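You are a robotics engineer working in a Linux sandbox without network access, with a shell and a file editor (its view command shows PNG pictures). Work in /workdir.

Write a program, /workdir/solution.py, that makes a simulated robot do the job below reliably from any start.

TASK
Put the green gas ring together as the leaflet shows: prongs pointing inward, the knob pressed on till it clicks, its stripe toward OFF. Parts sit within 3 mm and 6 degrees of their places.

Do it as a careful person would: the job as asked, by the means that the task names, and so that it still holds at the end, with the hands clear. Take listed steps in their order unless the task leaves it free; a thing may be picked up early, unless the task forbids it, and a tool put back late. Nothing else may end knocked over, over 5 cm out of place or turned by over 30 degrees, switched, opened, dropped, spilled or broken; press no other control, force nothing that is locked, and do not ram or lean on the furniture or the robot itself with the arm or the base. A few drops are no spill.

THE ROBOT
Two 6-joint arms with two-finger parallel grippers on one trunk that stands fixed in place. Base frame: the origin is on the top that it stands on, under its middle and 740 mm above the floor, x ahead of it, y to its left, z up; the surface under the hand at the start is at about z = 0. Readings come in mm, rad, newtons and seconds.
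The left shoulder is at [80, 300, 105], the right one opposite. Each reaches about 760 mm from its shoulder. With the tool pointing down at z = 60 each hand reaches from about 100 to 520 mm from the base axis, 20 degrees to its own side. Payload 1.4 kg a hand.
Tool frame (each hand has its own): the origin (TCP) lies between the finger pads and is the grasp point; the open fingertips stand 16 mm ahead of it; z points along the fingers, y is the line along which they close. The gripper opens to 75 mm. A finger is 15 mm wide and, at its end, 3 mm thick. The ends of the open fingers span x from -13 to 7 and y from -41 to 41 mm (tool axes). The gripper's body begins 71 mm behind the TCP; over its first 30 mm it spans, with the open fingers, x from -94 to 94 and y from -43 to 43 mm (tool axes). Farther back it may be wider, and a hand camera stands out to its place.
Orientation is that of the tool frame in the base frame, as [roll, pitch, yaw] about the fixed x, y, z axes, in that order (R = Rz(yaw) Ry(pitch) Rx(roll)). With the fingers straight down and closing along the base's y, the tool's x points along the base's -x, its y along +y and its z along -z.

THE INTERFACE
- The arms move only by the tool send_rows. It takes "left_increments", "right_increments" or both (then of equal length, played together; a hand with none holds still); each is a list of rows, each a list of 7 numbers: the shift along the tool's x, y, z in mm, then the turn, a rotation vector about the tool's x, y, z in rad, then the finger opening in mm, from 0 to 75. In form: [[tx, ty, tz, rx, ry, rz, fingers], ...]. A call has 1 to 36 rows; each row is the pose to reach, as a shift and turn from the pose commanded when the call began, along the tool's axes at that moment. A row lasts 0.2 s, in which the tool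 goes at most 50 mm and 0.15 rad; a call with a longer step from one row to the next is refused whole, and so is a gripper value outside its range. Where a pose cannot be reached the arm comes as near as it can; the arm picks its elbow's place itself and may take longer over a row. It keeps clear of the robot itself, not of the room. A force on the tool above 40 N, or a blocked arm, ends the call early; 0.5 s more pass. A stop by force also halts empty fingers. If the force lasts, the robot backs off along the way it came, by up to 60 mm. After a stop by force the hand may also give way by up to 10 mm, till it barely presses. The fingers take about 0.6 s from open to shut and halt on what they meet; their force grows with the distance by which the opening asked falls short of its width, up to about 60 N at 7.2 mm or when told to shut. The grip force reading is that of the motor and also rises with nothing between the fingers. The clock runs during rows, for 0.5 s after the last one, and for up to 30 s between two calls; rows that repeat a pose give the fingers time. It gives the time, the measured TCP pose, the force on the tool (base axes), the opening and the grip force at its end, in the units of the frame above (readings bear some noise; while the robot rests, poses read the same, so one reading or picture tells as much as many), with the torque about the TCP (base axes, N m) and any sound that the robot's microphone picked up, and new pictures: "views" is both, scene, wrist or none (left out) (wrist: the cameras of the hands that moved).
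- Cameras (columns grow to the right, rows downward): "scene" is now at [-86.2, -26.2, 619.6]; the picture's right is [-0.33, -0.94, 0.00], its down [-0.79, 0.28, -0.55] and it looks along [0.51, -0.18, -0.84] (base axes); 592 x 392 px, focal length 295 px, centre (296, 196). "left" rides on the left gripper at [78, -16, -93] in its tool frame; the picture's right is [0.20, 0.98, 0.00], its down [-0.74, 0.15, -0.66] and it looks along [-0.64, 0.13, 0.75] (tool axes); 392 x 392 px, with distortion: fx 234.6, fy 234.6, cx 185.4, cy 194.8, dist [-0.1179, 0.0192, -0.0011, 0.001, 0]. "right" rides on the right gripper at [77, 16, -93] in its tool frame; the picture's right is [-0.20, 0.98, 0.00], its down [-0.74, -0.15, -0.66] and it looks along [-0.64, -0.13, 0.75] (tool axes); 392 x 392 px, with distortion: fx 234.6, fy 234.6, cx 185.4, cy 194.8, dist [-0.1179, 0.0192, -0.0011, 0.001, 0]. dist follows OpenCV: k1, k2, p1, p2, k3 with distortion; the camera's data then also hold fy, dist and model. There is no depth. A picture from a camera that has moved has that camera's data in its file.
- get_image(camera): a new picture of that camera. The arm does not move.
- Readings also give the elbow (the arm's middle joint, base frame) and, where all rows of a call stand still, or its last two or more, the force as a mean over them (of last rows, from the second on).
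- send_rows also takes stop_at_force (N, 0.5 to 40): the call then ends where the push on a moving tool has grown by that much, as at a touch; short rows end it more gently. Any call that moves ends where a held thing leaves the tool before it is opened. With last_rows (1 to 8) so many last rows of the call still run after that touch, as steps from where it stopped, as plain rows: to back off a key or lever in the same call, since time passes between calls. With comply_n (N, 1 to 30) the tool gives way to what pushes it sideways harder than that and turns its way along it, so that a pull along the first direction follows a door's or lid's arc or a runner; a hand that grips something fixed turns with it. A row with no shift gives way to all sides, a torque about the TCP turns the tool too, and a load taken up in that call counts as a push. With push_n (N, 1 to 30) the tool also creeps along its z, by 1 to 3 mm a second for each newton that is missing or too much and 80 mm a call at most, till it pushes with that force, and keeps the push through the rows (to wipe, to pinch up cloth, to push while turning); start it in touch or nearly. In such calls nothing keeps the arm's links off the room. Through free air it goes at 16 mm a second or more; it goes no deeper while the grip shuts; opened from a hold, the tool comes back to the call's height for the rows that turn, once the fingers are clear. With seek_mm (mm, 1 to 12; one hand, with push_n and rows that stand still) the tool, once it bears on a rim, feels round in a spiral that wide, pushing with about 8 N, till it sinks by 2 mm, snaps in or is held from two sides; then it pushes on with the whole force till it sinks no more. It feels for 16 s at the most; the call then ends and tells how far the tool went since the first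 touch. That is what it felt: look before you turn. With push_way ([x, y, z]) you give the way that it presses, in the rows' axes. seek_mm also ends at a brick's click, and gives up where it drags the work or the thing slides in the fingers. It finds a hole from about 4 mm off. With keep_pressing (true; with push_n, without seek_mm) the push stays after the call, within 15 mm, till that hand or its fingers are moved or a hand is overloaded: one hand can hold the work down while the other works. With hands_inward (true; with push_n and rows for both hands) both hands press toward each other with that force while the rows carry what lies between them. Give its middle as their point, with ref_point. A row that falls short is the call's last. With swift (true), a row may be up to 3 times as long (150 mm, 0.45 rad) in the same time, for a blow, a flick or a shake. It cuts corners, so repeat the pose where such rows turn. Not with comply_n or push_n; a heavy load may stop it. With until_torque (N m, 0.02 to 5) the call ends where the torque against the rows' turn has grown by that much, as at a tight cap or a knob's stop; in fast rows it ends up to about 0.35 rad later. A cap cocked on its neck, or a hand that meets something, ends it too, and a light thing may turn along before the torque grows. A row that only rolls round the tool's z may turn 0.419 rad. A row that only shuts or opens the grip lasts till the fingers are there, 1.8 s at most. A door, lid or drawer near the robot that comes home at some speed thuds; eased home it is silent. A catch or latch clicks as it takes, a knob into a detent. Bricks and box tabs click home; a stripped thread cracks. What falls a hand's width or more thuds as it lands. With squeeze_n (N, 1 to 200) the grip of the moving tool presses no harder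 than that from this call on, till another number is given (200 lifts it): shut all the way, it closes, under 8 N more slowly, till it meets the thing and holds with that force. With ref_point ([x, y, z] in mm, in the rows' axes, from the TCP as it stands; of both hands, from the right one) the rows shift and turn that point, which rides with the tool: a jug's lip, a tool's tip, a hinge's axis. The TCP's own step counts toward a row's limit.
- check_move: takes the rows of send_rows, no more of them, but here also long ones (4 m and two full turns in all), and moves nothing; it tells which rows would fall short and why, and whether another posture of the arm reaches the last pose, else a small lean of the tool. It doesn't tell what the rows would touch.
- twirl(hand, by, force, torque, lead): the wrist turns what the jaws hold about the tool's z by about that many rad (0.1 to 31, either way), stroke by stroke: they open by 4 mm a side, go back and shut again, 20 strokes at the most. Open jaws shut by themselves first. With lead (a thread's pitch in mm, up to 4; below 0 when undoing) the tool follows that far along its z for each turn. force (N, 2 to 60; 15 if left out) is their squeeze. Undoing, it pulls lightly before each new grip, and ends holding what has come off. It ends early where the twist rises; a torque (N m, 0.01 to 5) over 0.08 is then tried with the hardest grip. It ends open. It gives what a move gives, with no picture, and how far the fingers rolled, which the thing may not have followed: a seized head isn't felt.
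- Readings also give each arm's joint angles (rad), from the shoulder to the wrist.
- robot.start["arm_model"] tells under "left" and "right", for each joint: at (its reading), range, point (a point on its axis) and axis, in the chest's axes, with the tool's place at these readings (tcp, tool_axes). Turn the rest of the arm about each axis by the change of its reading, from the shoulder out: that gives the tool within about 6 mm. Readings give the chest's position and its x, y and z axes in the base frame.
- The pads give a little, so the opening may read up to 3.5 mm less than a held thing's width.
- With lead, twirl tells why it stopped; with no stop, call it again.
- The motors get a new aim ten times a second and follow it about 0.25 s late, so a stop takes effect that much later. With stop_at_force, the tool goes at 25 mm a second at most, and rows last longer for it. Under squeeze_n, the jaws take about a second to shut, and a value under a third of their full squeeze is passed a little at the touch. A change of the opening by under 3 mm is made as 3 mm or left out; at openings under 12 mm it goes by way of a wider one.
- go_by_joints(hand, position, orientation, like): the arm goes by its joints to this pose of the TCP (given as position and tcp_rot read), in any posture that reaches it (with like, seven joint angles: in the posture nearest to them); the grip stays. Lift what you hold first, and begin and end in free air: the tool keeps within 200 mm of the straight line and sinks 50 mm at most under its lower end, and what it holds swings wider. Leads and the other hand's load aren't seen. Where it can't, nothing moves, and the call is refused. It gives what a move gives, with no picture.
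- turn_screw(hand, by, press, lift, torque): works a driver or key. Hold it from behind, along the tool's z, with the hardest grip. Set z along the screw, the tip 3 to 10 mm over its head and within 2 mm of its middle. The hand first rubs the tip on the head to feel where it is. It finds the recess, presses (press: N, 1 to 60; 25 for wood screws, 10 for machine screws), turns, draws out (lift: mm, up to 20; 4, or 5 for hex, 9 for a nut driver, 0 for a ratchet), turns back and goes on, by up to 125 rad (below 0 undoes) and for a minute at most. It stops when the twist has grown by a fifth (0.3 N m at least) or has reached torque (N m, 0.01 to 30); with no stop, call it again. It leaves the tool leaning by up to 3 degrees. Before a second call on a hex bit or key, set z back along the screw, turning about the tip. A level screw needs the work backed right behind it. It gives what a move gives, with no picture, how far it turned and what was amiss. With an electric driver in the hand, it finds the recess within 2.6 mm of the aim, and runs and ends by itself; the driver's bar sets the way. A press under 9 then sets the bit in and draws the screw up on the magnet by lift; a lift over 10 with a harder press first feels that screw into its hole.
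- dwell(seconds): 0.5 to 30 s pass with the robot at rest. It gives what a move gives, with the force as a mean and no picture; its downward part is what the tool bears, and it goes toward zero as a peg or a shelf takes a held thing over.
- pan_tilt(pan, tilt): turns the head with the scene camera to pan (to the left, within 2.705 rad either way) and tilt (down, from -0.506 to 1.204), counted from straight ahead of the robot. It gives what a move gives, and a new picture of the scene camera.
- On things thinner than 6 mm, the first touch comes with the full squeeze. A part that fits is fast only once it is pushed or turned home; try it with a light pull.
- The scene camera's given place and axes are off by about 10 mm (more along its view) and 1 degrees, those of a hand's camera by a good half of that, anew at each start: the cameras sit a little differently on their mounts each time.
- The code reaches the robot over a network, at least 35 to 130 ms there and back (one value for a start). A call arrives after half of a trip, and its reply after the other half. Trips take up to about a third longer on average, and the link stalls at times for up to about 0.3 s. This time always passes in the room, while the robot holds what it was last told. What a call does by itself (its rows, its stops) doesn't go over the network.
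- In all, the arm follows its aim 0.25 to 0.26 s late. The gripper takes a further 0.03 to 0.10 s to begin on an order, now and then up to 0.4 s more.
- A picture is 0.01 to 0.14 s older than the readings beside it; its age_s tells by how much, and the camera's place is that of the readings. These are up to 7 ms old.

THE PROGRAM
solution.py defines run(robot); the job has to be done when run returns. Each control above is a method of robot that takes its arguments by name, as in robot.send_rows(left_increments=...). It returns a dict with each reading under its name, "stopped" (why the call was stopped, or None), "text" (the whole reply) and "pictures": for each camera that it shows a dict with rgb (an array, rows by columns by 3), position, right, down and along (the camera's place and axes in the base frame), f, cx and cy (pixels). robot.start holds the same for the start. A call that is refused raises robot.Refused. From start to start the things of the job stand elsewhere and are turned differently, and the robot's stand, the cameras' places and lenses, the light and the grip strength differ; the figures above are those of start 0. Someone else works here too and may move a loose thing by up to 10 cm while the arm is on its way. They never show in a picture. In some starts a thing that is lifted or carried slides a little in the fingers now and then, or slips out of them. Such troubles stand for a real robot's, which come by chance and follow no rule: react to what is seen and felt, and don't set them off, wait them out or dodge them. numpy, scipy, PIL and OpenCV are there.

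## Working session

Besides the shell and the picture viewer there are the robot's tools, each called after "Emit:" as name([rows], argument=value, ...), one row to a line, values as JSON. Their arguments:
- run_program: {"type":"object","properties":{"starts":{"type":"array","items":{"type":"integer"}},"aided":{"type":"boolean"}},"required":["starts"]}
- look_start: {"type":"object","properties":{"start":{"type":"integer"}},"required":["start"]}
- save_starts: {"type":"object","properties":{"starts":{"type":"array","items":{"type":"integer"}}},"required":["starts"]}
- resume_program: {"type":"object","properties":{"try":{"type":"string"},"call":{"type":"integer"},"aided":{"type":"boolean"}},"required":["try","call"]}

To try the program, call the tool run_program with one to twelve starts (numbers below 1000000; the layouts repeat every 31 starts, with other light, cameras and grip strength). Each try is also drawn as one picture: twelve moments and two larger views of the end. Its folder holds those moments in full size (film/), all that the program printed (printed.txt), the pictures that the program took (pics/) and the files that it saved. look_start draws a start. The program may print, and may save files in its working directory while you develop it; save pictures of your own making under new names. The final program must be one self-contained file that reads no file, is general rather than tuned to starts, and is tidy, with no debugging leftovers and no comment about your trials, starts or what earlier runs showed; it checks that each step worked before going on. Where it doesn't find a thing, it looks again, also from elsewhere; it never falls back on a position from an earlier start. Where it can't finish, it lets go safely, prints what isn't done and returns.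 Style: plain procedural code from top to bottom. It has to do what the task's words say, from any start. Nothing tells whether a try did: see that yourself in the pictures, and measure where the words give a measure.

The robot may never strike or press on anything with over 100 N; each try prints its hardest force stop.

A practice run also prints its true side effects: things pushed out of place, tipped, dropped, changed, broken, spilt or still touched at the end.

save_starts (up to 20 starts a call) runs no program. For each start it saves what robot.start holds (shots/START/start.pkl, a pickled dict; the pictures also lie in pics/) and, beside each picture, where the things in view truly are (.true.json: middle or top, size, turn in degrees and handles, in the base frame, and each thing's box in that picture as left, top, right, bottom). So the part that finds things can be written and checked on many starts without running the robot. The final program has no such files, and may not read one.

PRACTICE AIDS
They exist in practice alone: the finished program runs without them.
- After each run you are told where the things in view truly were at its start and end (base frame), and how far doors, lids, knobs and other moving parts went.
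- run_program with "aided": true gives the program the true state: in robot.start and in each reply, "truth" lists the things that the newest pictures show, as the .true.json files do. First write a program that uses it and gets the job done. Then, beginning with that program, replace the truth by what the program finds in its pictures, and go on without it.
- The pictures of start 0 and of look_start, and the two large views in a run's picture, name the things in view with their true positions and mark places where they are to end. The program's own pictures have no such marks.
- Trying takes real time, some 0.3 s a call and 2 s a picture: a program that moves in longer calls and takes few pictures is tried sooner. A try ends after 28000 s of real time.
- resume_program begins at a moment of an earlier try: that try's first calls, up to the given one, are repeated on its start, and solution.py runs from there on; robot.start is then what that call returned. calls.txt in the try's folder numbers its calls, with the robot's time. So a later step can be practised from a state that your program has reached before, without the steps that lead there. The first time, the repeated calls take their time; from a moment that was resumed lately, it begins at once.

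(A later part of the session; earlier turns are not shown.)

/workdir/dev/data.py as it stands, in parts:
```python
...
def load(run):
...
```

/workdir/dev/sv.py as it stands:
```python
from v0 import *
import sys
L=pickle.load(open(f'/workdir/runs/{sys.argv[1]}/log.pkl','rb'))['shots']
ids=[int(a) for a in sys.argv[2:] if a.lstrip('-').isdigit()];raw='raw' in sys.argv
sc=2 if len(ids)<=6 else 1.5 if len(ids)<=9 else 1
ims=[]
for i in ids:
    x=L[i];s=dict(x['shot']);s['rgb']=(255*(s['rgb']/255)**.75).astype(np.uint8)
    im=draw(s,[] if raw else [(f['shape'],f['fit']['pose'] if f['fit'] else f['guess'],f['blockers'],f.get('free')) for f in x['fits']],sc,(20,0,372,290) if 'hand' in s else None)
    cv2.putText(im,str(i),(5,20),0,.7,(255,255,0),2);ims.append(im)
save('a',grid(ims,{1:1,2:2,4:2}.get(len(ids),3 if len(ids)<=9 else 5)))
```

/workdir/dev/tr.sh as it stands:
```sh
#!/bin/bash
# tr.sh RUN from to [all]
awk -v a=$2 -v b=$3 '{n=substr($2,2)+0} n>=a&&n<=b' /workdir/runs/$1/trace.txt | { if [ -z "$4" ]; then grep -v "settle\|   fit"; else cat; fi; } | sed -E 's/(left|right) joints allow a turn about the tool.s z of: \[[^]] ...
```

```bash
cd /workdir/dev; export OMP_NUM_THREADS=1 OPENBLAS_NUM_THREADS=1; (python3 q20.py 0 > o0.txt 2>&1; python3 q20.py 1 > o1.txt 2>&1) & 
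cd /workdir; ls runs | tail -16; python3 dev/sum.py 028 | grep -E "_97|_103|_105"
```

```text
027_start79
027_start9
028_start100
028_start103
028_start105
028_start114
028_start115
028_start117
028_start118
028_start119
028_start122
028_start93
028_start94
028_start97
029_start0
029_start13
```

```bash
cd /workdir; python3 dev/sum.py 028 | grep -E "t97|t103|t105"
```

```text
028_start103 1716s  |diL8 2 |heL0 -0 |riL0 -1 |caR23 0 |prL0d 2 |prR16d 1 |prL8d 1 |prR16d 0 |prL16d 10#105 felt#105(-4/-2) 11#108 12#110 14#112 felt#112(0/1) 15#115 13#117 <#117 the prong 3 does not go into its place> 14#120 felt#120(2/2) 13#123 13#125 13#127 felt#127(0/-0) 16#130 15#132* 11#135 felt#135(-2/-1) 15#138 13#140 15#143 felt#143(1/1) 14#146 12#148* 14#151 felt#151(2/0) 12#155 13#157 13#159 felt#159(-0/-0) 15#162 15#164* 11#167 felt#167(-3/-1) 14#170 15#172 15#174 felt#174(1/1) 15#177 13#179* 14#182 felt#182(2/1) 14#186 13#189 13#191 felt#191(-0/-1) 16#194 15#197* 12#200 felt#200(-2/-1) 12#203 14#206 14#208 felt#208(-0/0) 15#211 13#213*
028_start105 941s  |diL8 2 |heL8 1 |riR8 <#44 None right hand out of reach, approached as far as the arm can: row 1 > <#44 None right hand out of reach, approached as far as the arm can: row 3 > <#45 None right hand out of reach, approached as far as the arm can: row 2 > <#45 None right hand out of reach, approached as far as the arm can: row 1 >** <#46 None right hand out of reach, approached as far as the arm can: row 2 > <#46 None right hand out of reach, approached as far as the arm can: row 1 >***** <#47 None right hand out of reach, approached as far as the arm can: row 2 > <#47 the fingers do not come round the ring> |riR0 2 |caR8 -1 |prR-10d 2 |prR23d 1 |prR-10d 1 |prR0d -0 |prR8d 1 |knL29e 9#121 9#124 9#127 snap#129 0
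028_start97 2271s  |diL8 S#29(7mm,0d) 3 |heL0 1 |riL16 <#45 lost sight of the ring> Fri#45 |riL8 -0 |caR-10 -0 |prR16d 0 |prL0d 2 |prR16d felt#91(18/15) 14#94 felt#94(0/-0) 11#97 10#100 10#105 felt#105(-0/-0) 8#110 14#113 <#113 the prong 1 does not go into its place> felt#116(3/15) 4#119 |prR8d <#123 the fingers do not come round the prong 1> |prR23d felt#129(34/21) 19#132 felt#132(4/0) 13#135 15#139 16#143 felt#143(-0/-1) 14#146 16#150 <#150 the prong 1 does not go into its place> -2 |prR29d felt#159(29/21) 16#163 felt#163(2/0) 13#166 15#169 16#172 felt#172(1/1) 10#176 9#179* -3 |prR34d felt#188(28/22) 10#191 felt#191(-3/0) 16#194 16#197 17#201 felt#201(2/-0) 14#205 15#208* felt#211(-21/9) felt#212(-22/9) felt#213(-21/9) felt#214(-21/9) felt#215(-22/9) felt#216(-21/9) felt#216(-26/9) felt#217(-19/9) felt#218(-20/9) felt#219(-21/9) felt#220(-21/9) felt#221(-22/9) felt#222(-21/9) felt#223(-21/9) felt#224(-23/9) felt#225(-23/9) felt#226(-23/9) felt#227(-23/9) felt#228(-22/9) felt#229(-21/9) felt#230(-21/9) felt#231(-22/9) felt#232(-21/9) felt#233(-21/9) felt#234(-23/9) felt#235(-23/9) felt#236(-20/9) felt#237(-22/9) felt#238(-21/9) felt#239(-21/9) felt#240(-22/9) felt#240(-26/9) felt#241(-23/9) felt#242(-23/9) felt#243(-22/9) felt#244(-21/9) felt#245(-21/9) felt#246(-22/9) felt#247(-22/9) felt#248(-21/9) felt#249(-20/9) felt#250(-22/9) felt#251(-22/9) felt#252(-22/9) felt#253(-22/9) felt#254(-21/9) felt#255(-20/9) felt#256(-22/9)*
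```

```bash
cd /workdir; W=200 dev/tr.sh 028_start97 84 120 | cut -c1-160
```

```text
623 #84    true [-29.2   2.3  17.9] [10.1 -4.9 -2.2] 1 137.00 5.20
623 #84    prong 3.55 -1.01 1.21 True
623 #84 align prong 0 [-0.38  0.17 31.28 -0.17 -0.04  0.1 ]
632 #85    true [-28.7   1.9  17.3] [ 9.4 -4.9 -1.6] 1 136.00 5.20
632 #85    prong 3.55 -1.06 1.26 True
632 #85 align prong 0 [ 0.74  0.27 19.78  0.06 -0.07 -0.01]
637 #85 sink prong 0 [-0.44  0.35  8.19 -0.1   0.25 -0.24]
641 #85 sink prong 0 [-0.52  0.16  1.6  -0.35 -0.16  0.04]
641 #85 after prong 0 [-0.52  0.16  1.6  -0.35 -0.16  0.04]
646 #86 placed prong 0 0.40 114 [ 0.14  0.09 -0.02 -0.27 -0.2   2.16]
660 #87 LEG prong 1 right 7.12 16 7 stove [-62. -62.]
674 #89 grip prong 1 [ 1.26 -0.29 -0.22  0.03  0.86  0.07]
679 #90    true [-19.5  -3.5  48.5] [ 11.8  -1.6 -27.6] 29 -170.00 5.20
679 #90    prong -0.44 -0.00 0.02 False
683 #91    true [-16.7  -6.2  48.5] [ 11.2   2.3 -28.6] 28 -133.00 5.20
683 #91    prong 15.17 0.04 -0.27 False
683 #91 align prong 1 [-3.56 -2.19 52.66 -0.35 -0.34 -0.7 ]
691 #91 press [3.1, 3.6, 5.5]
692 #91 FELT 18.44 15.17
693 #92    true [-19.   -6.3  48.4] [12.5  4.1 -9.1] 26 -132.00 5.20
693 #92    prong -0.52 3.44 -2.12 True
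693 #92 align prong 1 [-7.38  2.67 19.05  0.37 -1.38  0.04]
698 #93    true [-18.8  -7.   48.6] [ 10.7   2.1 -10.8] 28 -132.00 5.20
698 #93    prong -0.53 3.29 -2.00 True
698 #93 align prong 1 [-1.09 -0.7  31.3  -0.22  0.37 -0.19]
702 #94    true [-18.8  -6.3  47.7] [ 9.9  2.9 -9.9] 27 -132.00 5.20
702 #94    prong -0.36 3.34 -2.04 True
702 #94 align prong 1 [ 0.68  0.45 19.21  0.12 -0.07 -0.29]
707 #94 sink prong 1 [ 3.08 -0.84 13.77 -0.13 -0.95 -0.15]
707 #94 after prong 1 [ 3.08 -0.84 13.77 -0.13 -0.95 -0.15]
721 #94 press [-0.4, -0.2, 2.0]
722 #94 FELT 0.37 -0.36
723 #95    true [-20.2  -6.7  47.4] [12.4  5.1 -7.8] 24 -132.00 5.20
723 #95    prong -0.64 5.23 -3.35 True
723 #95 align prong 1 [-7.39  1.89 18.6  -0.03 -1.05 -0.5 ]
727 #96    true [-20.7  -6.9  48.1] [ 10.6   3.  -10.2] 26 -132.00 5.20
727 #96    prong -0.05 4.09 -2.74 True
727 #96 align prong 1 [-1.29  0.91 30.09  0.2   0.74 -0.19]
732 #97    true [-20.3  -7.1  47.7] [10.9  3.3 -9.1] 25 -132.00 5.20
732 #97    prong -0.08 3.55 -2.35 True
732 #97 align prong 1 [-0.35  0.11 18.54  0.    0.63 -0.17]
737 #97 sink prong 1 [ 2.48 -0.61 12.76 -0.01 -0.98 -0.04]
742 #97 sink prong 1 [ 3.28 -0.31 11.35  0.19 -1.36 -0.17]
742 #97 after prong 1 [ 3.28 -0.31 11.35  0.19 -1.36 -0.17]
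748 #98    true [-21.8  -6.6  47.8] [11.8  5.1 -8.6] 23 -131.00 5.20
748 #98    prong -0.33 3.02 -1.85 True
748 #98 align prong 1 [ 1.95 -0.53 30.08  0.13  0.55 -0.14]
752 #99    true [-20.7  -7.3  46.9] [11.6  3.9 -8. ] 23 -132.00 5.20
752 #99    prong 0.01 1.91 -1.05 True
752 #99 align prong 1 [-1.13 -0.95 20.1   0.06  0.91 -0.23]
761 #100    true [-20.9  -8.   47.2] [12.8  4.2 -7.4] 22 -132.00 5.20
761 #100    prong -0.06 2.30 -1.29 True
761 #100 align prong 1 [ 0.7  -0.61 19.62 -0.01 -0.21 -0.16]
766 #100 sink prong 1 [-0.62 -1.34 11.01 -0.09 -0.44 -0.01]
771 #100 sink prong 1 [-1.12 -1.09  9.57 -0.01 -1.24  0.1 ]
771 #100 after prong 1 [-1.12 -1.09  9.57 -0.01 -1.24  0.1 ]
777 #101    true [-20.8  -7.6  47.3] [12.3  4.3 -7.8] 22 -131.00 5.20
777 #101    prong -0.51 4.65 -2.92 True
777 #101 align prong 1 [ 1.56 -1.09 29.53 -0.15 -1.6   0.19]
785 #102    true [-20.4  -7.9  47.3] [11.2  2.7 -9.1] 24 -131.00 5.20
785 #102    prong 0.03 2.03 -1.12 True
785 #102 align prong 1 [-2.81  0.37 19.32 -0.07  1.85 -0.  ]
790 #103    true [-20.8  -7.5  47.1] [12.3  4.5 -7.4] 22 -131.00 5.20
790 #103    prong -0.50 4.56 -2.87 True
790 #103 align prong 1 [ 2.11  1.44 20.22  0.31 -1.75  0.16]
798 #104    true [-21.2  -7.2  47.3] [11.2  3.6 -8.9] 24 -131.00 5.20
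798 #104    prong -0.07 2.68 -1.54 True
798 #104 align prong 1 [-2.21  0.03 18.07 -0.02  1.5  -0.03]
807 #105    true [-21.2  -6.9  46.9] [11.9  4.7 -7.4] 22 -131.00 5.20
807 #105    prong -0.42 4.50 -2.77 True
807 #105 align prong 1 [ 1.04  0.09 20.11  0.03 -1.27 -0.18]
812 #105 sink prong 1 [ 1.71  0.85 12.22  0.03 -0.64  0.18]
816 #105 sink prong 1 [ 3.23  0.71  9.5  -0.08 -1.34 -0.04]
816 #105 after prong 1 [ 3.23  0.71  9.5  -0.08 -1.34 -0.04]
830 #105 press [3.2, 3.7, 5.5]
831 #105 FELT -0.05 -0.42
832 #106    true [-22.5  -7.5  46.7] [14.1  6.5 -6.9] 22 -132.00 5.20
832 #106    prong -0.82 5.55 -3.24 True
832 #106 align prong 1 [-7.4   3.63 18.87  0.22 -0.31 -0.09]
837 #107    true [-22.5  -6.7  47.1] [11.   4.3 -8.9] 22 -131.00 5.20
837 #107    prong -0.20 2.86 -1.77 True
837 #107 align prong 1 [-2.55  1.18 30.64 -0.05  1.34  0.15]
842 #108    true [-22.2  -6.6  47. ] [12.2  5.6 -7.6] 21 -132.00 5.20
842 #108    prong 0.18 0.19 -0.06 True
842 #108 align prong 1 [-3.08  0.2  18.78 -0.05  2.01 -0.  ]
846 #109    true [-21.3  -7.4  46.7] [13.5  5.8 -6.2] 19 -132.00 5.20
846 #109    prong -0.17 2.31 -1.34 True
846 #109 align prong 1 [ 2.94 -0.16 19.58 -0.   -1.39 -0.05]
850 #110    true [-21.8  -7.3  47.3] [12.8  5.3 -7.6] 20 -131.00 5.20
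850 #110    prong -0.26 3.01 -1.82 True
850 #110 align prong 1 [ 1.33  0.17 20.88  0.15 -0.88  0.02]
855 #110 sink prong 1 [-0.22 -0.8  10.7  -0.04 -0.15 -0.01]
860 #110 sink prong 1 [-0.52 -1.29  8.46  0.   -1.13 -0.03]
860 #110 after prong 1 [-0.52 -1.29  8.46  0.   -1.13 -0.03]
866 #111    true [-22.4  -7.   46.5] [12.5  5.2 -7.2] 21 -132.00 5.20
866 #111    prong 0.07 -0.73 0.68 True
866 #111 align prong 1 [-5.61 -0.12 25.58 -0.09  2.97 -0.23]
870 #112    true [-21.7  -6.6  47.1] [13.7  7.  -6.3] 18 -132.00 5.20
870 #112    prong -0.06 0.50 -0.24 True
870 #112 align prong 1 [ 0.19  0.31 30.74  0.22 -0.67 -0.16]
879 #113    true [-21.7  -6.7  46.7] [13.1  6.3 -6.3] 19 -131.00 5.20
879 #113    prong -0.10 0.37 -0.02 True
879 #113 align prong 1 [-0.23 -0.05 20.6   0.03  0.09  0.01]
884 #113 sink prong 1 [ 0.88  0.17 14.16  0.06 -0.66 -0.  ]
884 #113 after prong 1 [ 0.88  0.17 14.16  0.06 -0.66 -0.  ]
890 #113 SETBACK the prong 1 does not go into its place
893 #114    true [-24.4  -3.9  46.4] [15.9  1.2 -5.5] 19 -166.00 5.20
893 #114    prong -1.03 6.65 -4.08 True
893 #114 align prong 1 [ 5.44  2.98 73.07 -0.4  -3.09  0.64]
898 #115    true [-24.6  -4.4  46.7] [12.3 -0.6 -8.6] 22 -166.00 5.20
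898 #115    prong -1.78 6.40 -4.04 False
898 #115 align prong 1 [ 2.14 -0.95 33.52 -0.22 -0.32 -0.24]
903 #116    true [-25.1  -4.8  46.4] [13.  -0.9 -9. ] 22 -166.00 5.20
903 #116    prong 14.94 0.15 -0.24 False
903 #116 align prong 1 [-7.09 -0.44 15.26 -0.12  3.83 -0.05]
911 #116 press [-0.3, -0.2, 2.4]
912 #116 FELT 2.86 14.94
913 #117    true [-24.4  -5.   46.7] [16.8 -0.3 -2.9] 19 -166.00 5.20
913 #117    prong 0.00 1.63 -1.19 True
913 #117 align prong 1 [-10.     1.59  17.5   -0.42  -0.28  -0.07]
918 #118    true [-22.9  -3.9  48.3] [14.6  0.3 -5.3] 22 -166.00 5.20
918 #118    prong -0.55 4.43 -2.77 True
918 #118 align prong 1 [ 1.19 -0.19 31.19 -0.28 -1.5   0.28]
923 #119    true [-23.2  -3.8  48. ] [12.8  0.2 -6.3] 24 -166.00 5.20
923 #119    prong -0.13 3.05 -1.93 True
923 #119 align prong 1 [-0.81 -0.2  19.16 -0.17  0.78  0.14]
928 #119 sink prong 1 [ 1.74  0.7   9.51  0.17 -0.4  -0.14]
932 #119 sink prong 1 [ 0.82  0.83  3.62  0.03 -0.12  0.18]
932 #119 after prong 1 [ 0.82  0.83  3.62  0.03 -0.12  0.18]
936 #120 placed prong 1 0.38 121 [ 0.26 -2.54 -0.21 -2.91  0.68  0.11]
```

```bash
cd /workdir/dev; export OMP_NUM_THREADS=1 OPENBLAS_NUM_THREADS=1; python3 sv.py 028_start97 87 88 89 90 91 94 raw; cd ..; W=200 dev/tr.sh 028_start97 87 90 all | cut -c1-160;  W=200 dev/tr.sh 028_start97 120 130 | cut -c1-160; W=200 dev/tr.sh 028_start97 154 159 | cut -c1-160
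```

```text
660 #87    fit 2841 0.73 0.73 584 [-0.76 -0.58 -0.7  -0.24  0.21 -0.16]
660 #87    fit 2841 0.50 0.49 586 [-0.73 -0.62 -0.85 -0.28  0.31 -0.17]
660 #87    fit 2841 0.51 0.51 553 [-0.83 -0.69 -0.63 -0.3   0.26 -0.22]
660 #87    fit 2841 0.73 0.72 218 [-0.82 -0.32 -0.45 -0.05  0.07 -0.04]
660 #87 LEG prong 1 right 7.12 16 7 stove [-62. -62.]
665 #87      settle [-0.18 -0.9  -1.53] [-0.18 -0.14 -0.26  0.01 -0.   -0.09] 0.54
669 #87      settle [-0.18  0.69 -0.36] [-0.12 -0.13 -0.23 -0.04 -0.04 -0.06] 0.54
669 #88    fit 2841 0.71 0.71 640 [ 0.29 -0.82 -0.84 -0.09  0.23 -0.33]
669 #88    fit 2841 0.48 0.48 637 [ 0.45 -0.9  -0.93 -0.18  0.26 -0.37]
669 #88    fit 2841 0.50 0.50 602 [ 0.11 -0.93 -0.88 -0.13  0.28 -0.43]
669 #88    fit 2841 0.70 0.70 245 [ 0.24 -0.65 -0.67  0.02  0.07 -0.22]
674 #89    fit 2841 0.64 0.63 661 [-0.05  0.5  -0.71 -0.03  0.5  -0.04]
674 #89    fit 2841 0.44 0.44 601 [-0.18  0.47 -0.71 -0.07  0.58 -0.11]
674 #89    fit 2841 0.54 0.54 527 [-0.08  0.49 -0.68 -0.06  0.48 -0.04]
674 #89    fit 2841 0.61 0.61 261 [-0.09  0.73 -0.58  0.11  0.18  0.13]
674 #89 grip prong 1 [ 1.26 -0.29 -0.22  0.03  0.86  0.07]
679 #90    true [-19.5  -3.5  48.5] [ 11.8  -1.6 -27.6] 29 -170.00 5.20
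679 #90    fit 2490 0.72 0.72 501 [-0.98 -0.81 -0.49 -0.03  0.22  0.09]
679 #90    fit 2490 0.58 0.58 365 [-1.13 -0.72 -0.4  -0.03  0.17  0.04]
679 #90    fit 2490 0.43 0.43 466 [-0.81 -0.83 -0.48 -0.07  0.09  0.19]
679 #90    fit 2490 0.69 0.69 220 [-1.05 -0.68 -0.33  0.01  0.05  0.24]
679 #90    fit 351 0.67 0.65 83 [ 0.02  0.62 -0.01 -1.04  0.   -1.61]
679 #90    prong -0.44 -0.00 0.02 False
936 #120 placed prong 1 0.38 121 [ 0.26 -2.54 -0.21 -2.91  0.68  0.11]
940 #121 LEG prong 1 right 7.14 8 7 stove [-62. -62.]
954 #123 grip prong 1 [  2.59 -41.01   0.01   0.1    0.87   0.08]
954 #123 SETBACK the fingers do not come round the prong 1
966 #125 LEG prong 1 right 7.32 23 7 stove [-62. -62.]
975 #127 grip prong 1 [ 1.07 -0.23 -0.64  0.09  0.77  0.08]
981 #128    true [-14.2  -3.9  46.5] [  9.7  -2.3 -23.8] 72 -172.00 4.90
981 #128    prong 20.85 -1.36 1.97 False
984 #129    true [-12.3  -8.4  46.2] [11.7  0.4 -2.3] 68 -138.00 4.90
984 #129    prong 21.12 -1.22 1.60 True
984 #129 align prong 1 [-3.41 -4.87 67.7  -0.43 -0.29 -0.96]
1005 #129 press [-2.3, -2.8, 5.7]
1006 #129 FELT 33.71 21.12
1007 #130    true [-15.5  -8.5  44.2] [12.8  1.8 12.9] 62 -137.00 4.90
1007 #130    prong 0.38 4.71 -2.74 True
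1007 #130 align prong 1 [-8.59  0.98 18.82 -0.59 -3.28 -0.34]
1209 #154 placed prong 1 0.38 116 [-0.68  0.53 -2.87 -0.69 -1.79 -3.37]
1213 #155 LEG prong 1 right 7.63 29 7 stove [-62. -62.]
1235 #157 grip prong 1 [ 0.97 -0.25 -0.53  0.09  0.41 -0.14]
1240 #158    true [-10.7  -6.5  48.8] [ 10.8  -4.5 -24.1] 72 -174.00 4.90
1240 #158    prong 21.17 -1.13 1.25 False
1244 #159    true [-8.7 -8.8 47.2] [11.7  0.2 -1.9] 70 -138.00 4.90
1244 #159    prong 21.43 -1.13 1.19 True
1244 #159 align prong 1 [-3.75 -3.58 67.09 -0.02  0.41 -0.85]
1264 #159 press [-1.3, -1.9, 6.6]
1265 #159 FELT 28.84 21.43
```

View /workdir/v/a.png

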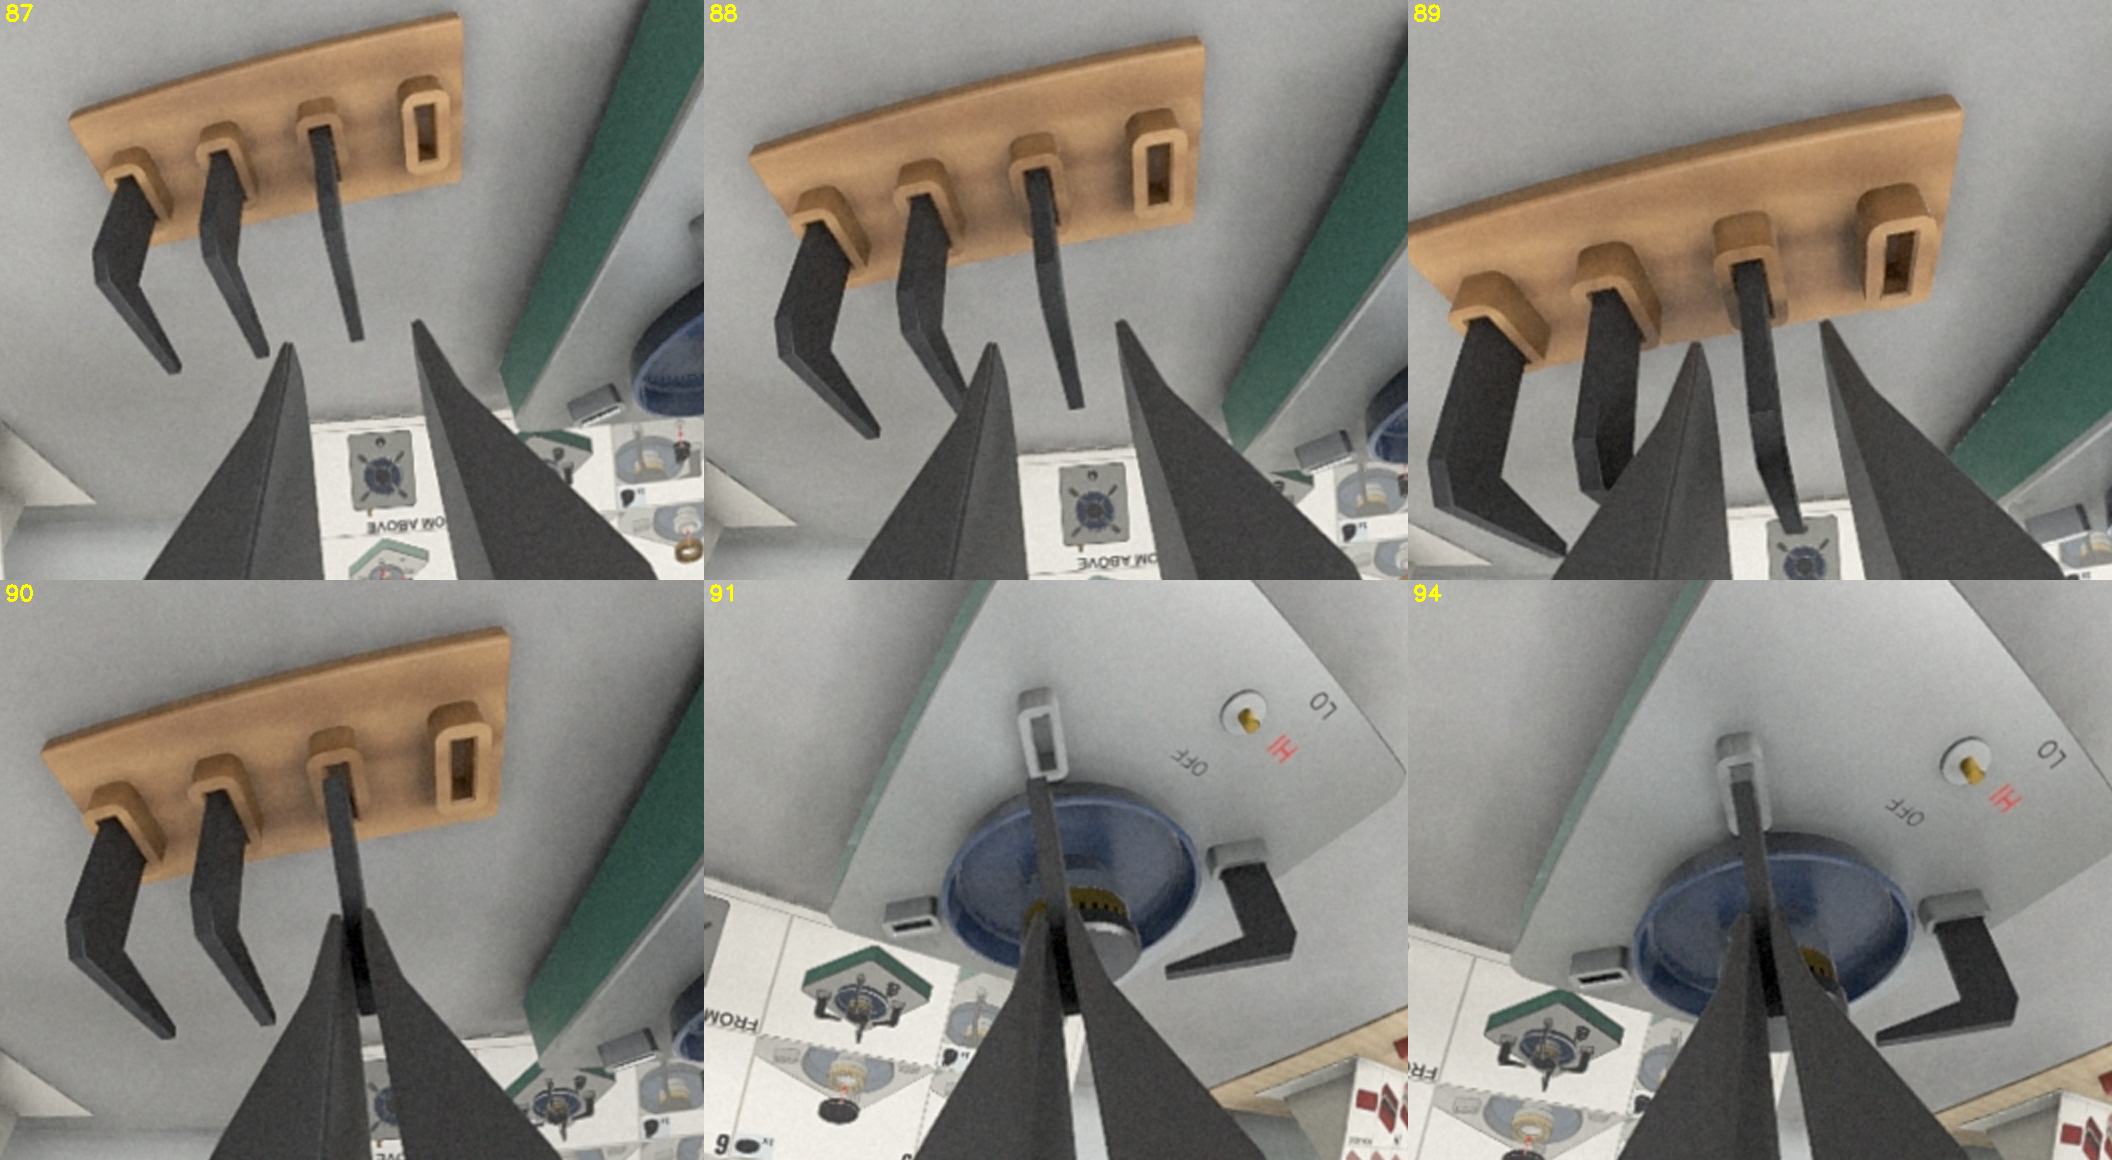

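```bash
cd /workdir/dev; export OMP_NUM_THREADS=1 OPENBLAS_NUM_THREADS=1; python3 sv.py 028_start97 127 128 129 157 158 159 raw; cd ..; ls runs/028_start97 runs/028_start97/film; sed -n 1,5p runs/028_start97/calls.txt; awk '$0 ~ /^ *[0-9]+/' runs/028_start97/calls.txt | awk '{t=$2+0} 1' | grep -n "" | sed -n 1,2p; grep -E " 67[0-9]\.| 68[0-2]\." runs/028_start97/calls.txt | cut -c1-200; cat dev/o0.txt dev/o1.txt
```

```text
runs/028_start97:
calls.txt
film
film.png
log.pkl
pics
printed.txt
solution.py
trace.txt

runs/028_start97/film:
00_0s.png
01_25s.png
02_98s.png
03_204s.png
04_327s.png
05_513s.png
06_707s.png
07_879s.png
08_1090s.png
09_1499s.png
10_1849s.png
11_2271s.png
1 0.8 s go_by_joints
2 0.9 s check_move
3 4.1 s send_rows
4 4.9 s go_by_joints
5 5.0 s check_move
1:1 0.8 s go_by_joints
2:2 0.9 s check_move
327 672.4 s send_rows
328 673.6 s send_rows
329 673.7 s get_image
330 675.9 s send_rows
331 679.3 s send_rows
332 679.5 s get_image
333 680.0 s check_move
334 680.2 s check_move
335 682.7 s send_rows
0 d:r+8(2) h:r+34(4) r:r+8(1) c:r+8(2) p:r+0(2) p:r+8(2)r-10(3) p:r+0(2) p:r+8(2) k:r+8(2) 6s
2 d:l+8(2) h:l+8(2) ring? c:l+16(2) p:r+16(2) p:l+16(3)r+16(1) p:l-10(3)l+29(3) p:r+16(1) k:l+23(2) 5s
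4 d:l+8(2) h:l-10(2) r:l+16(1) c:r+23(2) p:r+23(16) p:r+23(16) p:r+16(2) p:l-19(5)r+8(2) k:r+8(2) 8s
6 d:l+8(2) h:r-10(3) r:r+23(2) c:r+0(2) p:r-10(3) p:r+16(2)r+0(3) p:r+0(3) p:r-10(2) k:r-10(2) 8s
8 d:l+8(2) h:l+8(2) r:l+8(1) c:l+8(2) p:r+23(2) p:l+16(3)r+23(2) p:l+8(2)l+23(3) p:r+23(2) k:l+23(4) 8s
10 d:l+8(2) h:l+8(2) r:l+0(2) c:l+23(2) p:l+0(3) p:r+16(2) p:l+8(2)r+16(2) p:l+16(2)r+16(2) k:l+0(2) 7s
12 d:l+8(2) h:l+8(2) r:l+16(2) c:r+16(2) p:r+16(2) p:l-19(4)r+0(4) p:r-10(4) p:r+8(1) k:r+8(5) 6s
1 d:l+8(2) h:l+8(1) r:l+16(2) c:l+8(1) p:l-10(3) p:l+23(2)l+0(3) p:l+0(3) p:l+8(1) k:l+8(1) 4s
3 d:l+8(2) h:l+8(2) r:l-19(3) c:l+16(1) p:r+16(2) p:l+16(3)r+16(2) p:l+8(2)r+16(2) p:l+8(2)r+16(2) k:r+29(3) 6s
5 d:l+8(2) h:l+8(1) r:l+16(1) c:l+8(2) p:l+0(2) p:l+16(1)l+0(2) p:l+0(2) p:l+8(2) k:l-10(2) 5s
7 d:l+8(2) h:r+23(2) r:r-10(2) c:r+8(2) p:r+0(2) p:r+16(2)r+0(2) p:r+0(2) p:r+8(1) k:r-10(2) 6s
9 d:l+8(2) h:l+8(2) r:l+29(2) c:l+8(1) p:l+8(2) p:l+8(2)l-10(3) p:l+8(2) p:l+8(1) k:l+8(2) 5s
11 d:l+8(2) h:l+8(1) r:l+16(1) c:l+8(1) p:l+16(3) p:l+8(2) p:l+8(2) p:l+8(1) k:l+8(4) 5s
13 d:l+8(2) h:l+8(2) r:l-10(2) c:l+8(1) p:r+23(2) p:l+16(2)l+0(6) p:r+8(2)l+23(2) p:r+16(1) k:r+16(2) 6s
15 d:l+8(2) h:l+8(1) r:l+16(1) c:l+8(2) p:l+0(3) p:l+16(2)l+0(3) p:l+0(2) p:l+8(2) k:l+8(5) 5s
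17 d:r+8(2) h:r+8(1) r:r+8(1) c:r+8(1) p:r+34(16) p:r+23(2) p:r+8(4)r+53(6) p:r+39(20) k:r+8(1) 5s
19 d:l+8(2) h:l+23(3) r:l+8(1) c:l+8(2) p:l+8(2) p:l+8(2)l-10(5) p:l+8(2) p:l+8(2) k:l+0(2) 6s
21 d:l+8(2) h:r+8(2) r:l+16(1) c:l+29(2) p:r+16(2) p:l-19(4)r-19(9) p:r-10(5) p:r+16(1) k:l+8(2) 6s
23 d:l+8(2) h:l+0(2) r:l+0(2) c:l+16(1) p:r+16(2) p:l+16(2)l+0(7) p:r+8(2)l+16(2) p:r+16(1) k:r+16(2) 9s
25 d:l+8(2) h:l+0(2) r:l+8(1) c:l+8(2) p:l+8(3) p:l+0(3)l+8(2) p:l+0(2)l+8(3) p:l+16(2) k:l+8(6) 8s
27 d:l+8(2) h:l+8(2) r:l+8(2) c:r+16(2) p:r+16(2) p:l+23(3)r+16(1) p:l-10(3)l+29(3) p:r+16(1) k:r+8(2) 7s
29 d:r+8(2) h:r+8(1) r:r+16(1) c:r+8(2) p:r+8(2) p:r+8(2)r+8(2) p:r+8(2)r+8(2) p:r+8(2) k:r+8(5) 6s
```

View /workdir/v/a.png

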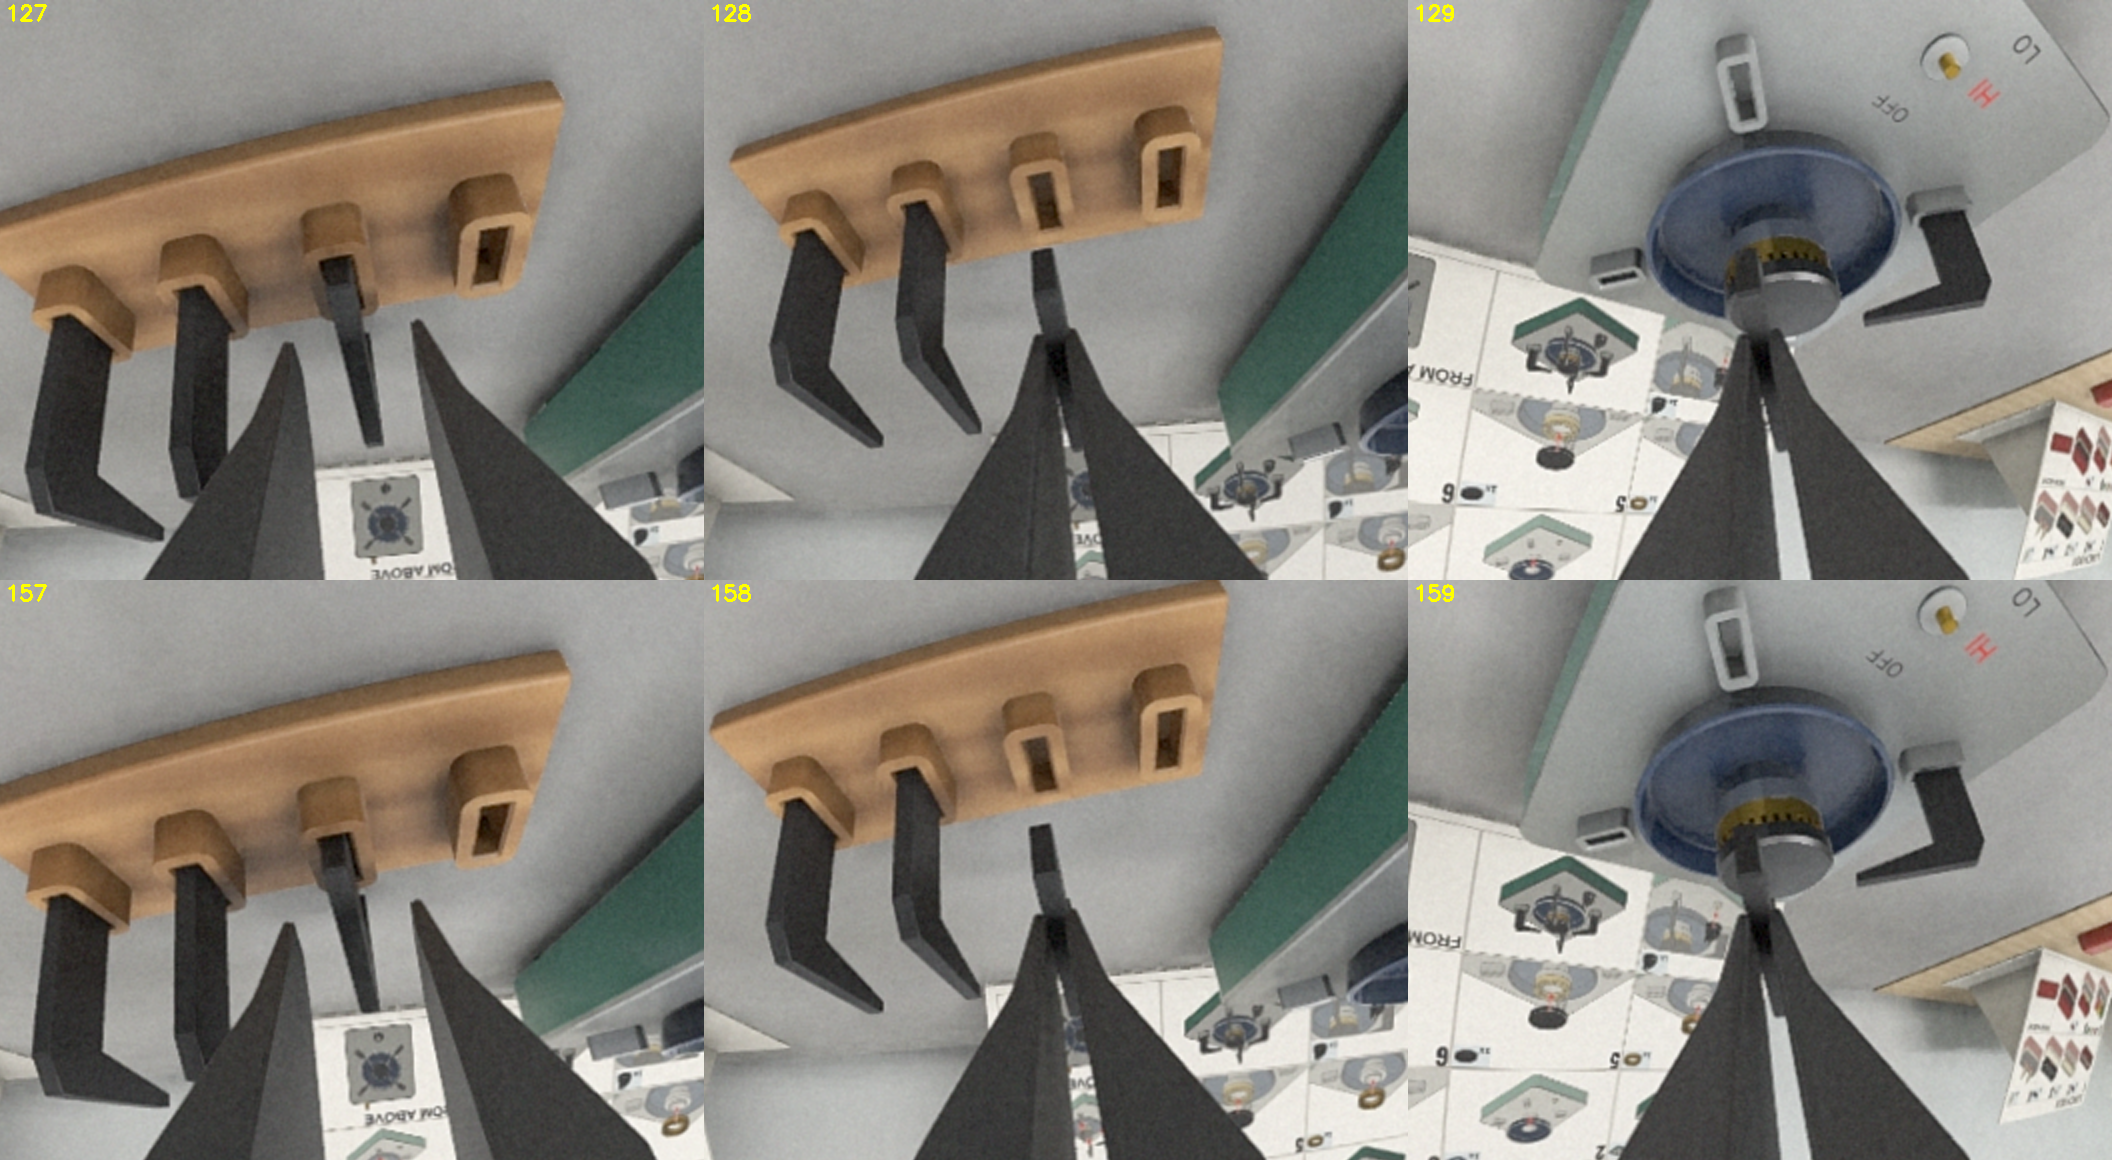

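```bash
cd /workdir; W=200 dev/tr.sh 028_start97 66 83 | cut -c1-140; W=200 dev/tr.sh 028_start97 183 190 | cut -c1-140; cd dev; cat > z1.py <<'E'
from v0 import *
import sys
L=pickle.load(open('/workdir/runs/028_start97/log.pkl','rb'))['shots']
for i in (72,73,74,75,89,90,127,128,157,158,186,187):
    x=L[i];print(i,x['t'],x['shot']['opening'],[(t['name'][-9:],np.round(t['centre']).tolist(),t.get('tilt'),t.get('yaw')) for t in x['truth'] if 'prong' in t['name'] or 'rack' in t['name']])
E
python3 z1.py
```

```text
475 #66 placed cap 0.48 306 [ 0.66  0.26 -0.55  1.35 -0.75 -0.  ]
482 #67 LEG prong 0 right 7.04 16 7 stove [-62. -62.]
504 #70 grip prong 0 [-0.04  0.52 -0.6   0.14  0.55 -0.1 ]
510 #71    true [-21.9  -4.   19.3] [ 5.4 -3.1  0.4] 1 -171.00 5.20
510 #71    prong -0.53 0.09 0.09 True
513 #72    true [-19.1  -7.   19.3] [ 6.3 -3.6 -0.8] 1 -135.00 5.20
513 #72    prong -0.44 0.11 0.03 True
513 #72 align prong 0 [-0.51 -5.16 70.33 -1.25 -0.58 -0.95]
518 #73    true [-19.   -6.6  18.8] [ 5.9 -3.2 -0.5] 1 -134.00 5.20
518 #73    prong -0.51 -0.13 0.11 True
518 #73 align prong 0 [-1.02  1.46 29.67  0.26  0.78  0.38]
530 #74    true [-19.   -6.8  18.7] [ 6.2 -3.4 -0.4] 0 -135.00 5.20
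530 #74    prong -0.53 -0.07 0.10 True
530 #74 align prong 0 [ 0.26 -0.06 18.33 -0.09 -0.09 -0.18]
535 #74 sink prong 0 [ 0.26 -0.28 10.13 -0.08 -0.21 -0.07]
540 #74 sink prong 0 [ 1.13 -0.13  0.32  0.05 -0.49 -0.15]
540 #74 after prong 0 [ 1.13 -0.13  0.32  0.05 -0.49 -0.15]
545 #75 placed prong 0 0.29 125 [-2.1   0.43 -4.27  1.19 -6.73 -7.66]
549 #76 placed prong 0 0.62 154 [ 0.68 -0.89 -0.3  -0.51 -0.52  0.94]
565 #77 LEG prong 0 left 9.45 0 7 stove [-62.  62.]
596 #80 grip prong 0 [ 0.72 -3.55 -3.36  1.69  0.1  -0.23]
608 #81 grip prong 0 [ 0.39 -0.81 -0.39  0.33 -0.07  0.23]
614 #82    true [-21.3  -8.2  12.9] [ 7.6 -3.9 -1.2] 1 -135.00 5.20
614 #82    prong -0.73 -0.08 0.24 True
618 #83    true [-28.1   0.6  18.3] [ 7.7 -6.  -6.7] 1 136.00 5.20
618 #83    prong 3.54 -0.95 1.15 True
618 #83 align prong 0 [-1.59 -2.18 60.39  0.92 -2.41 -0.91]
1456 #183 placed prong 1 0.34 120 [-0.54  0.94 -2.08 -0.07 -1.65 -2.66]
1460 #184 LEG prong 1 right 8.02 34 7 stove [-62. -62.]
1481 #186 grip prong 1 [ 0.83 -0.07 -0.41  0.05  0.37 -0.08]
1487 #187    true [-6.  -5.1 49. ] [  9.1  -3.4 -24. ] 72 -175.00 4.90
1487 #187    prong -0.35 -0.00 -0.00 False
1490 #188    true [-3.6 -9.1 47.9] [ 10.   -1.3 -24.7] 71 -140.00 4.90
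1490 #188    prong 21.77 -1.20 -0.61 True
1490 #188 align prong 1 [-5.86 -3.26 45.06 -0.28  0.07 -2.37]
1511 #188 press [-1.7, -2.1, 5.6]
1512 #188 FELT 28.00 21.77
1513 #189    true [-12.1  -8.6  43.6] [12.5  4.1 11.6] 56 -136.00 4.90
1513 #189    prong 0.30 -3.49 3.04 True
1513 #189 align prong 1 [-19.99  -1.3   18.27  -0.82   5.62  -0.79]
1522 #190    true [-12.4  -8.   44.2] [13.   5.5 13.5] 51 -134.00 4.90
1522 #190    prong -0.00 -3.36 2.16 True
1522 #190 align prong 1 [-2.7   0.15 28.75  0.06 -0.1   0.11]
72 512.6 5.2 [('pot prong', [306.0, -32.0, 160.0], 1, -135.0), ('pot prong', [290.0, -198.0, 44.0], 0, -170.0), ('pot prong', [297.0, -238.0, 44.0], 0, -170.0), ('pot prong', [304.0, -277.0, 44.0], 0, -170.0), ('port rack', [274.0, -221.0, 12.0], 0, -80.0)]
73 517.7 5.2 [('pot prong', [302.0, -28.0, 119.0], 1, -134.0), ('pot prong', [290.0, -198.0, 44.0], 0, -170.0), ('pot prong', [297.0, -238.0, 44.0], 0, -170.0), ('pot prong', [304.0, -277.0, 44.0], 0, -170.0), ('port rack', [274.0, -221.0, 12.0], 0, -80.0)]
74 530.5 5.2 [('pot prong', [304.0, -29.0, 108.0], 0, -135.0), ('pot prong', [290.0, -198.0, 44.0], 0, -170.0), ('pot prong', [297.0, -238.0, 44.0], 0, -170.0), ('pot prong', [304.0, -277.0, 44.0], 0, -170.0), ('port rack', [274.0, -221.0, 12.0], 0, -80.0)]
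75 544.8 20.3 [('pot prong', [304.0, -29.0, 90.0], 0, -135.0), ('pot prong', [290.0, -198.0, 44.0], 0, -170.0), ('pot prong', [297.0, -238.0, 44.0], 0, -170.0), ('pot prong', [304.0, -277.0, 44.0], 0, -170.0), ('port rack', [274.0, -221.0, 12.0], 0, -80.0)]
89 673.6 30.4 [('pot prong', [304.0, 68.0, 90.0], 0, 136.0), ('pot prong', [290.0, -198.0, 44.0], 0, -170.0), ('pot prong', [297.0, -238.0, 44.0], 0, -170.0), ('pot prong', [304.0, -277.0, 44.0], 0, -170.0), ('port rack', [274.0, -221.0, 12.0], 0, -80.0)]
90 679.3 5.2 [('pot prong', [304.0, 68.0, 90.0], 0, 136.0), ('pot prong', [295.0, -198.0, 54.0], 29, -170.0), ('pot prong', [296.0, -238.0, 44.0], 0, -170.0), ('pot prong', [304.0, -277.0, 44.0], 0, -170.0), ('port rack', [273.0, -222.0, 12.0], 0, -80.0)]
127 975.2 30.1 [('pot prong', [304.0, 68.0, 90.0], 0, 136.0), ('pot prong', [295.0, -197.0, 19.0], 70, -170.0), ('pot prong', [296.0, -238.0, 44.0], 0, -170.0), ('pot prong', [303.0, -277.0, 44.0], 0, -170.0), ('port rack', [273.0, -222.0, 12.0], 0, -80.0)]
128 980.9 4.9 [('pot prong', [304.0, 68.0, 90.0], 0, 136.0), ('pot prong', [290.0, -199.0, 57.0], 72, -172.0), ('pot prong', [296.0, -238.0, 44.0], 0, -169.0), ('pot prong', [303.0, -277.0, 44.0], 0, -169.0), ('port rack', [272.0, -222.0, 12.0], 0, -79.0)]
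157 1234.8 30.1 [('pot prong', [304.0, 68.0, 90.0], 0, 136.0), ('pot prong', [294.0, -198.0, 19.0], 70, -169.0), ('pot prong', [296.0, -238.0, 44.0], 0, -169.0), ('pot prong', [303.0, -277.0, 44.0], 0, -169.0), ('port rack', [272.0, -222.0, 12.0], 0, -79.0)]
158 1240.4 4.9 [('pot prong', [304.0, 68.0, 90.0], 0, 136.0), ('pot prong', [290.0, -200.0, 57.0], 72, -174.0), ('pot prong', [295.0, -238.0, 44.0], 0, -169.0), ('pot prong', [303.0, -277.0, 44.0], 0, -169.0), ('port rack', [271.0, -222.0, 12.0], 0, -79.0)]
186 1481.2 30.1 [('pot prong', [304.0, 68.0, 90.0], 0, 136.0), ('pot prong', [292.0, -198.0, 19.0], 70, -168.0), ('pot prong', [294.0, -238.0, 44.0], 0, -168.0), ('pot prong', [302.0, -277.0, 44.0], 0, -168.0), ('port rack', [271.0, -222.0, 12.0], 0, -78.0)]
187 1486.9 4.9 [('pot prong', [304.0, 68.0, 90.0], 0, 136.0), ('pot prong', [287.0, -200.0, 57.0], 72, -175.0), ('pot prong', [294.0, -238.0, 44.0], 0, -168.0), ('pot prong', [302.0, -277.0, 44.0], 0, -168.0), ('port rack', [270.0, -223.0, 12.0], 0, -78.0)]
```

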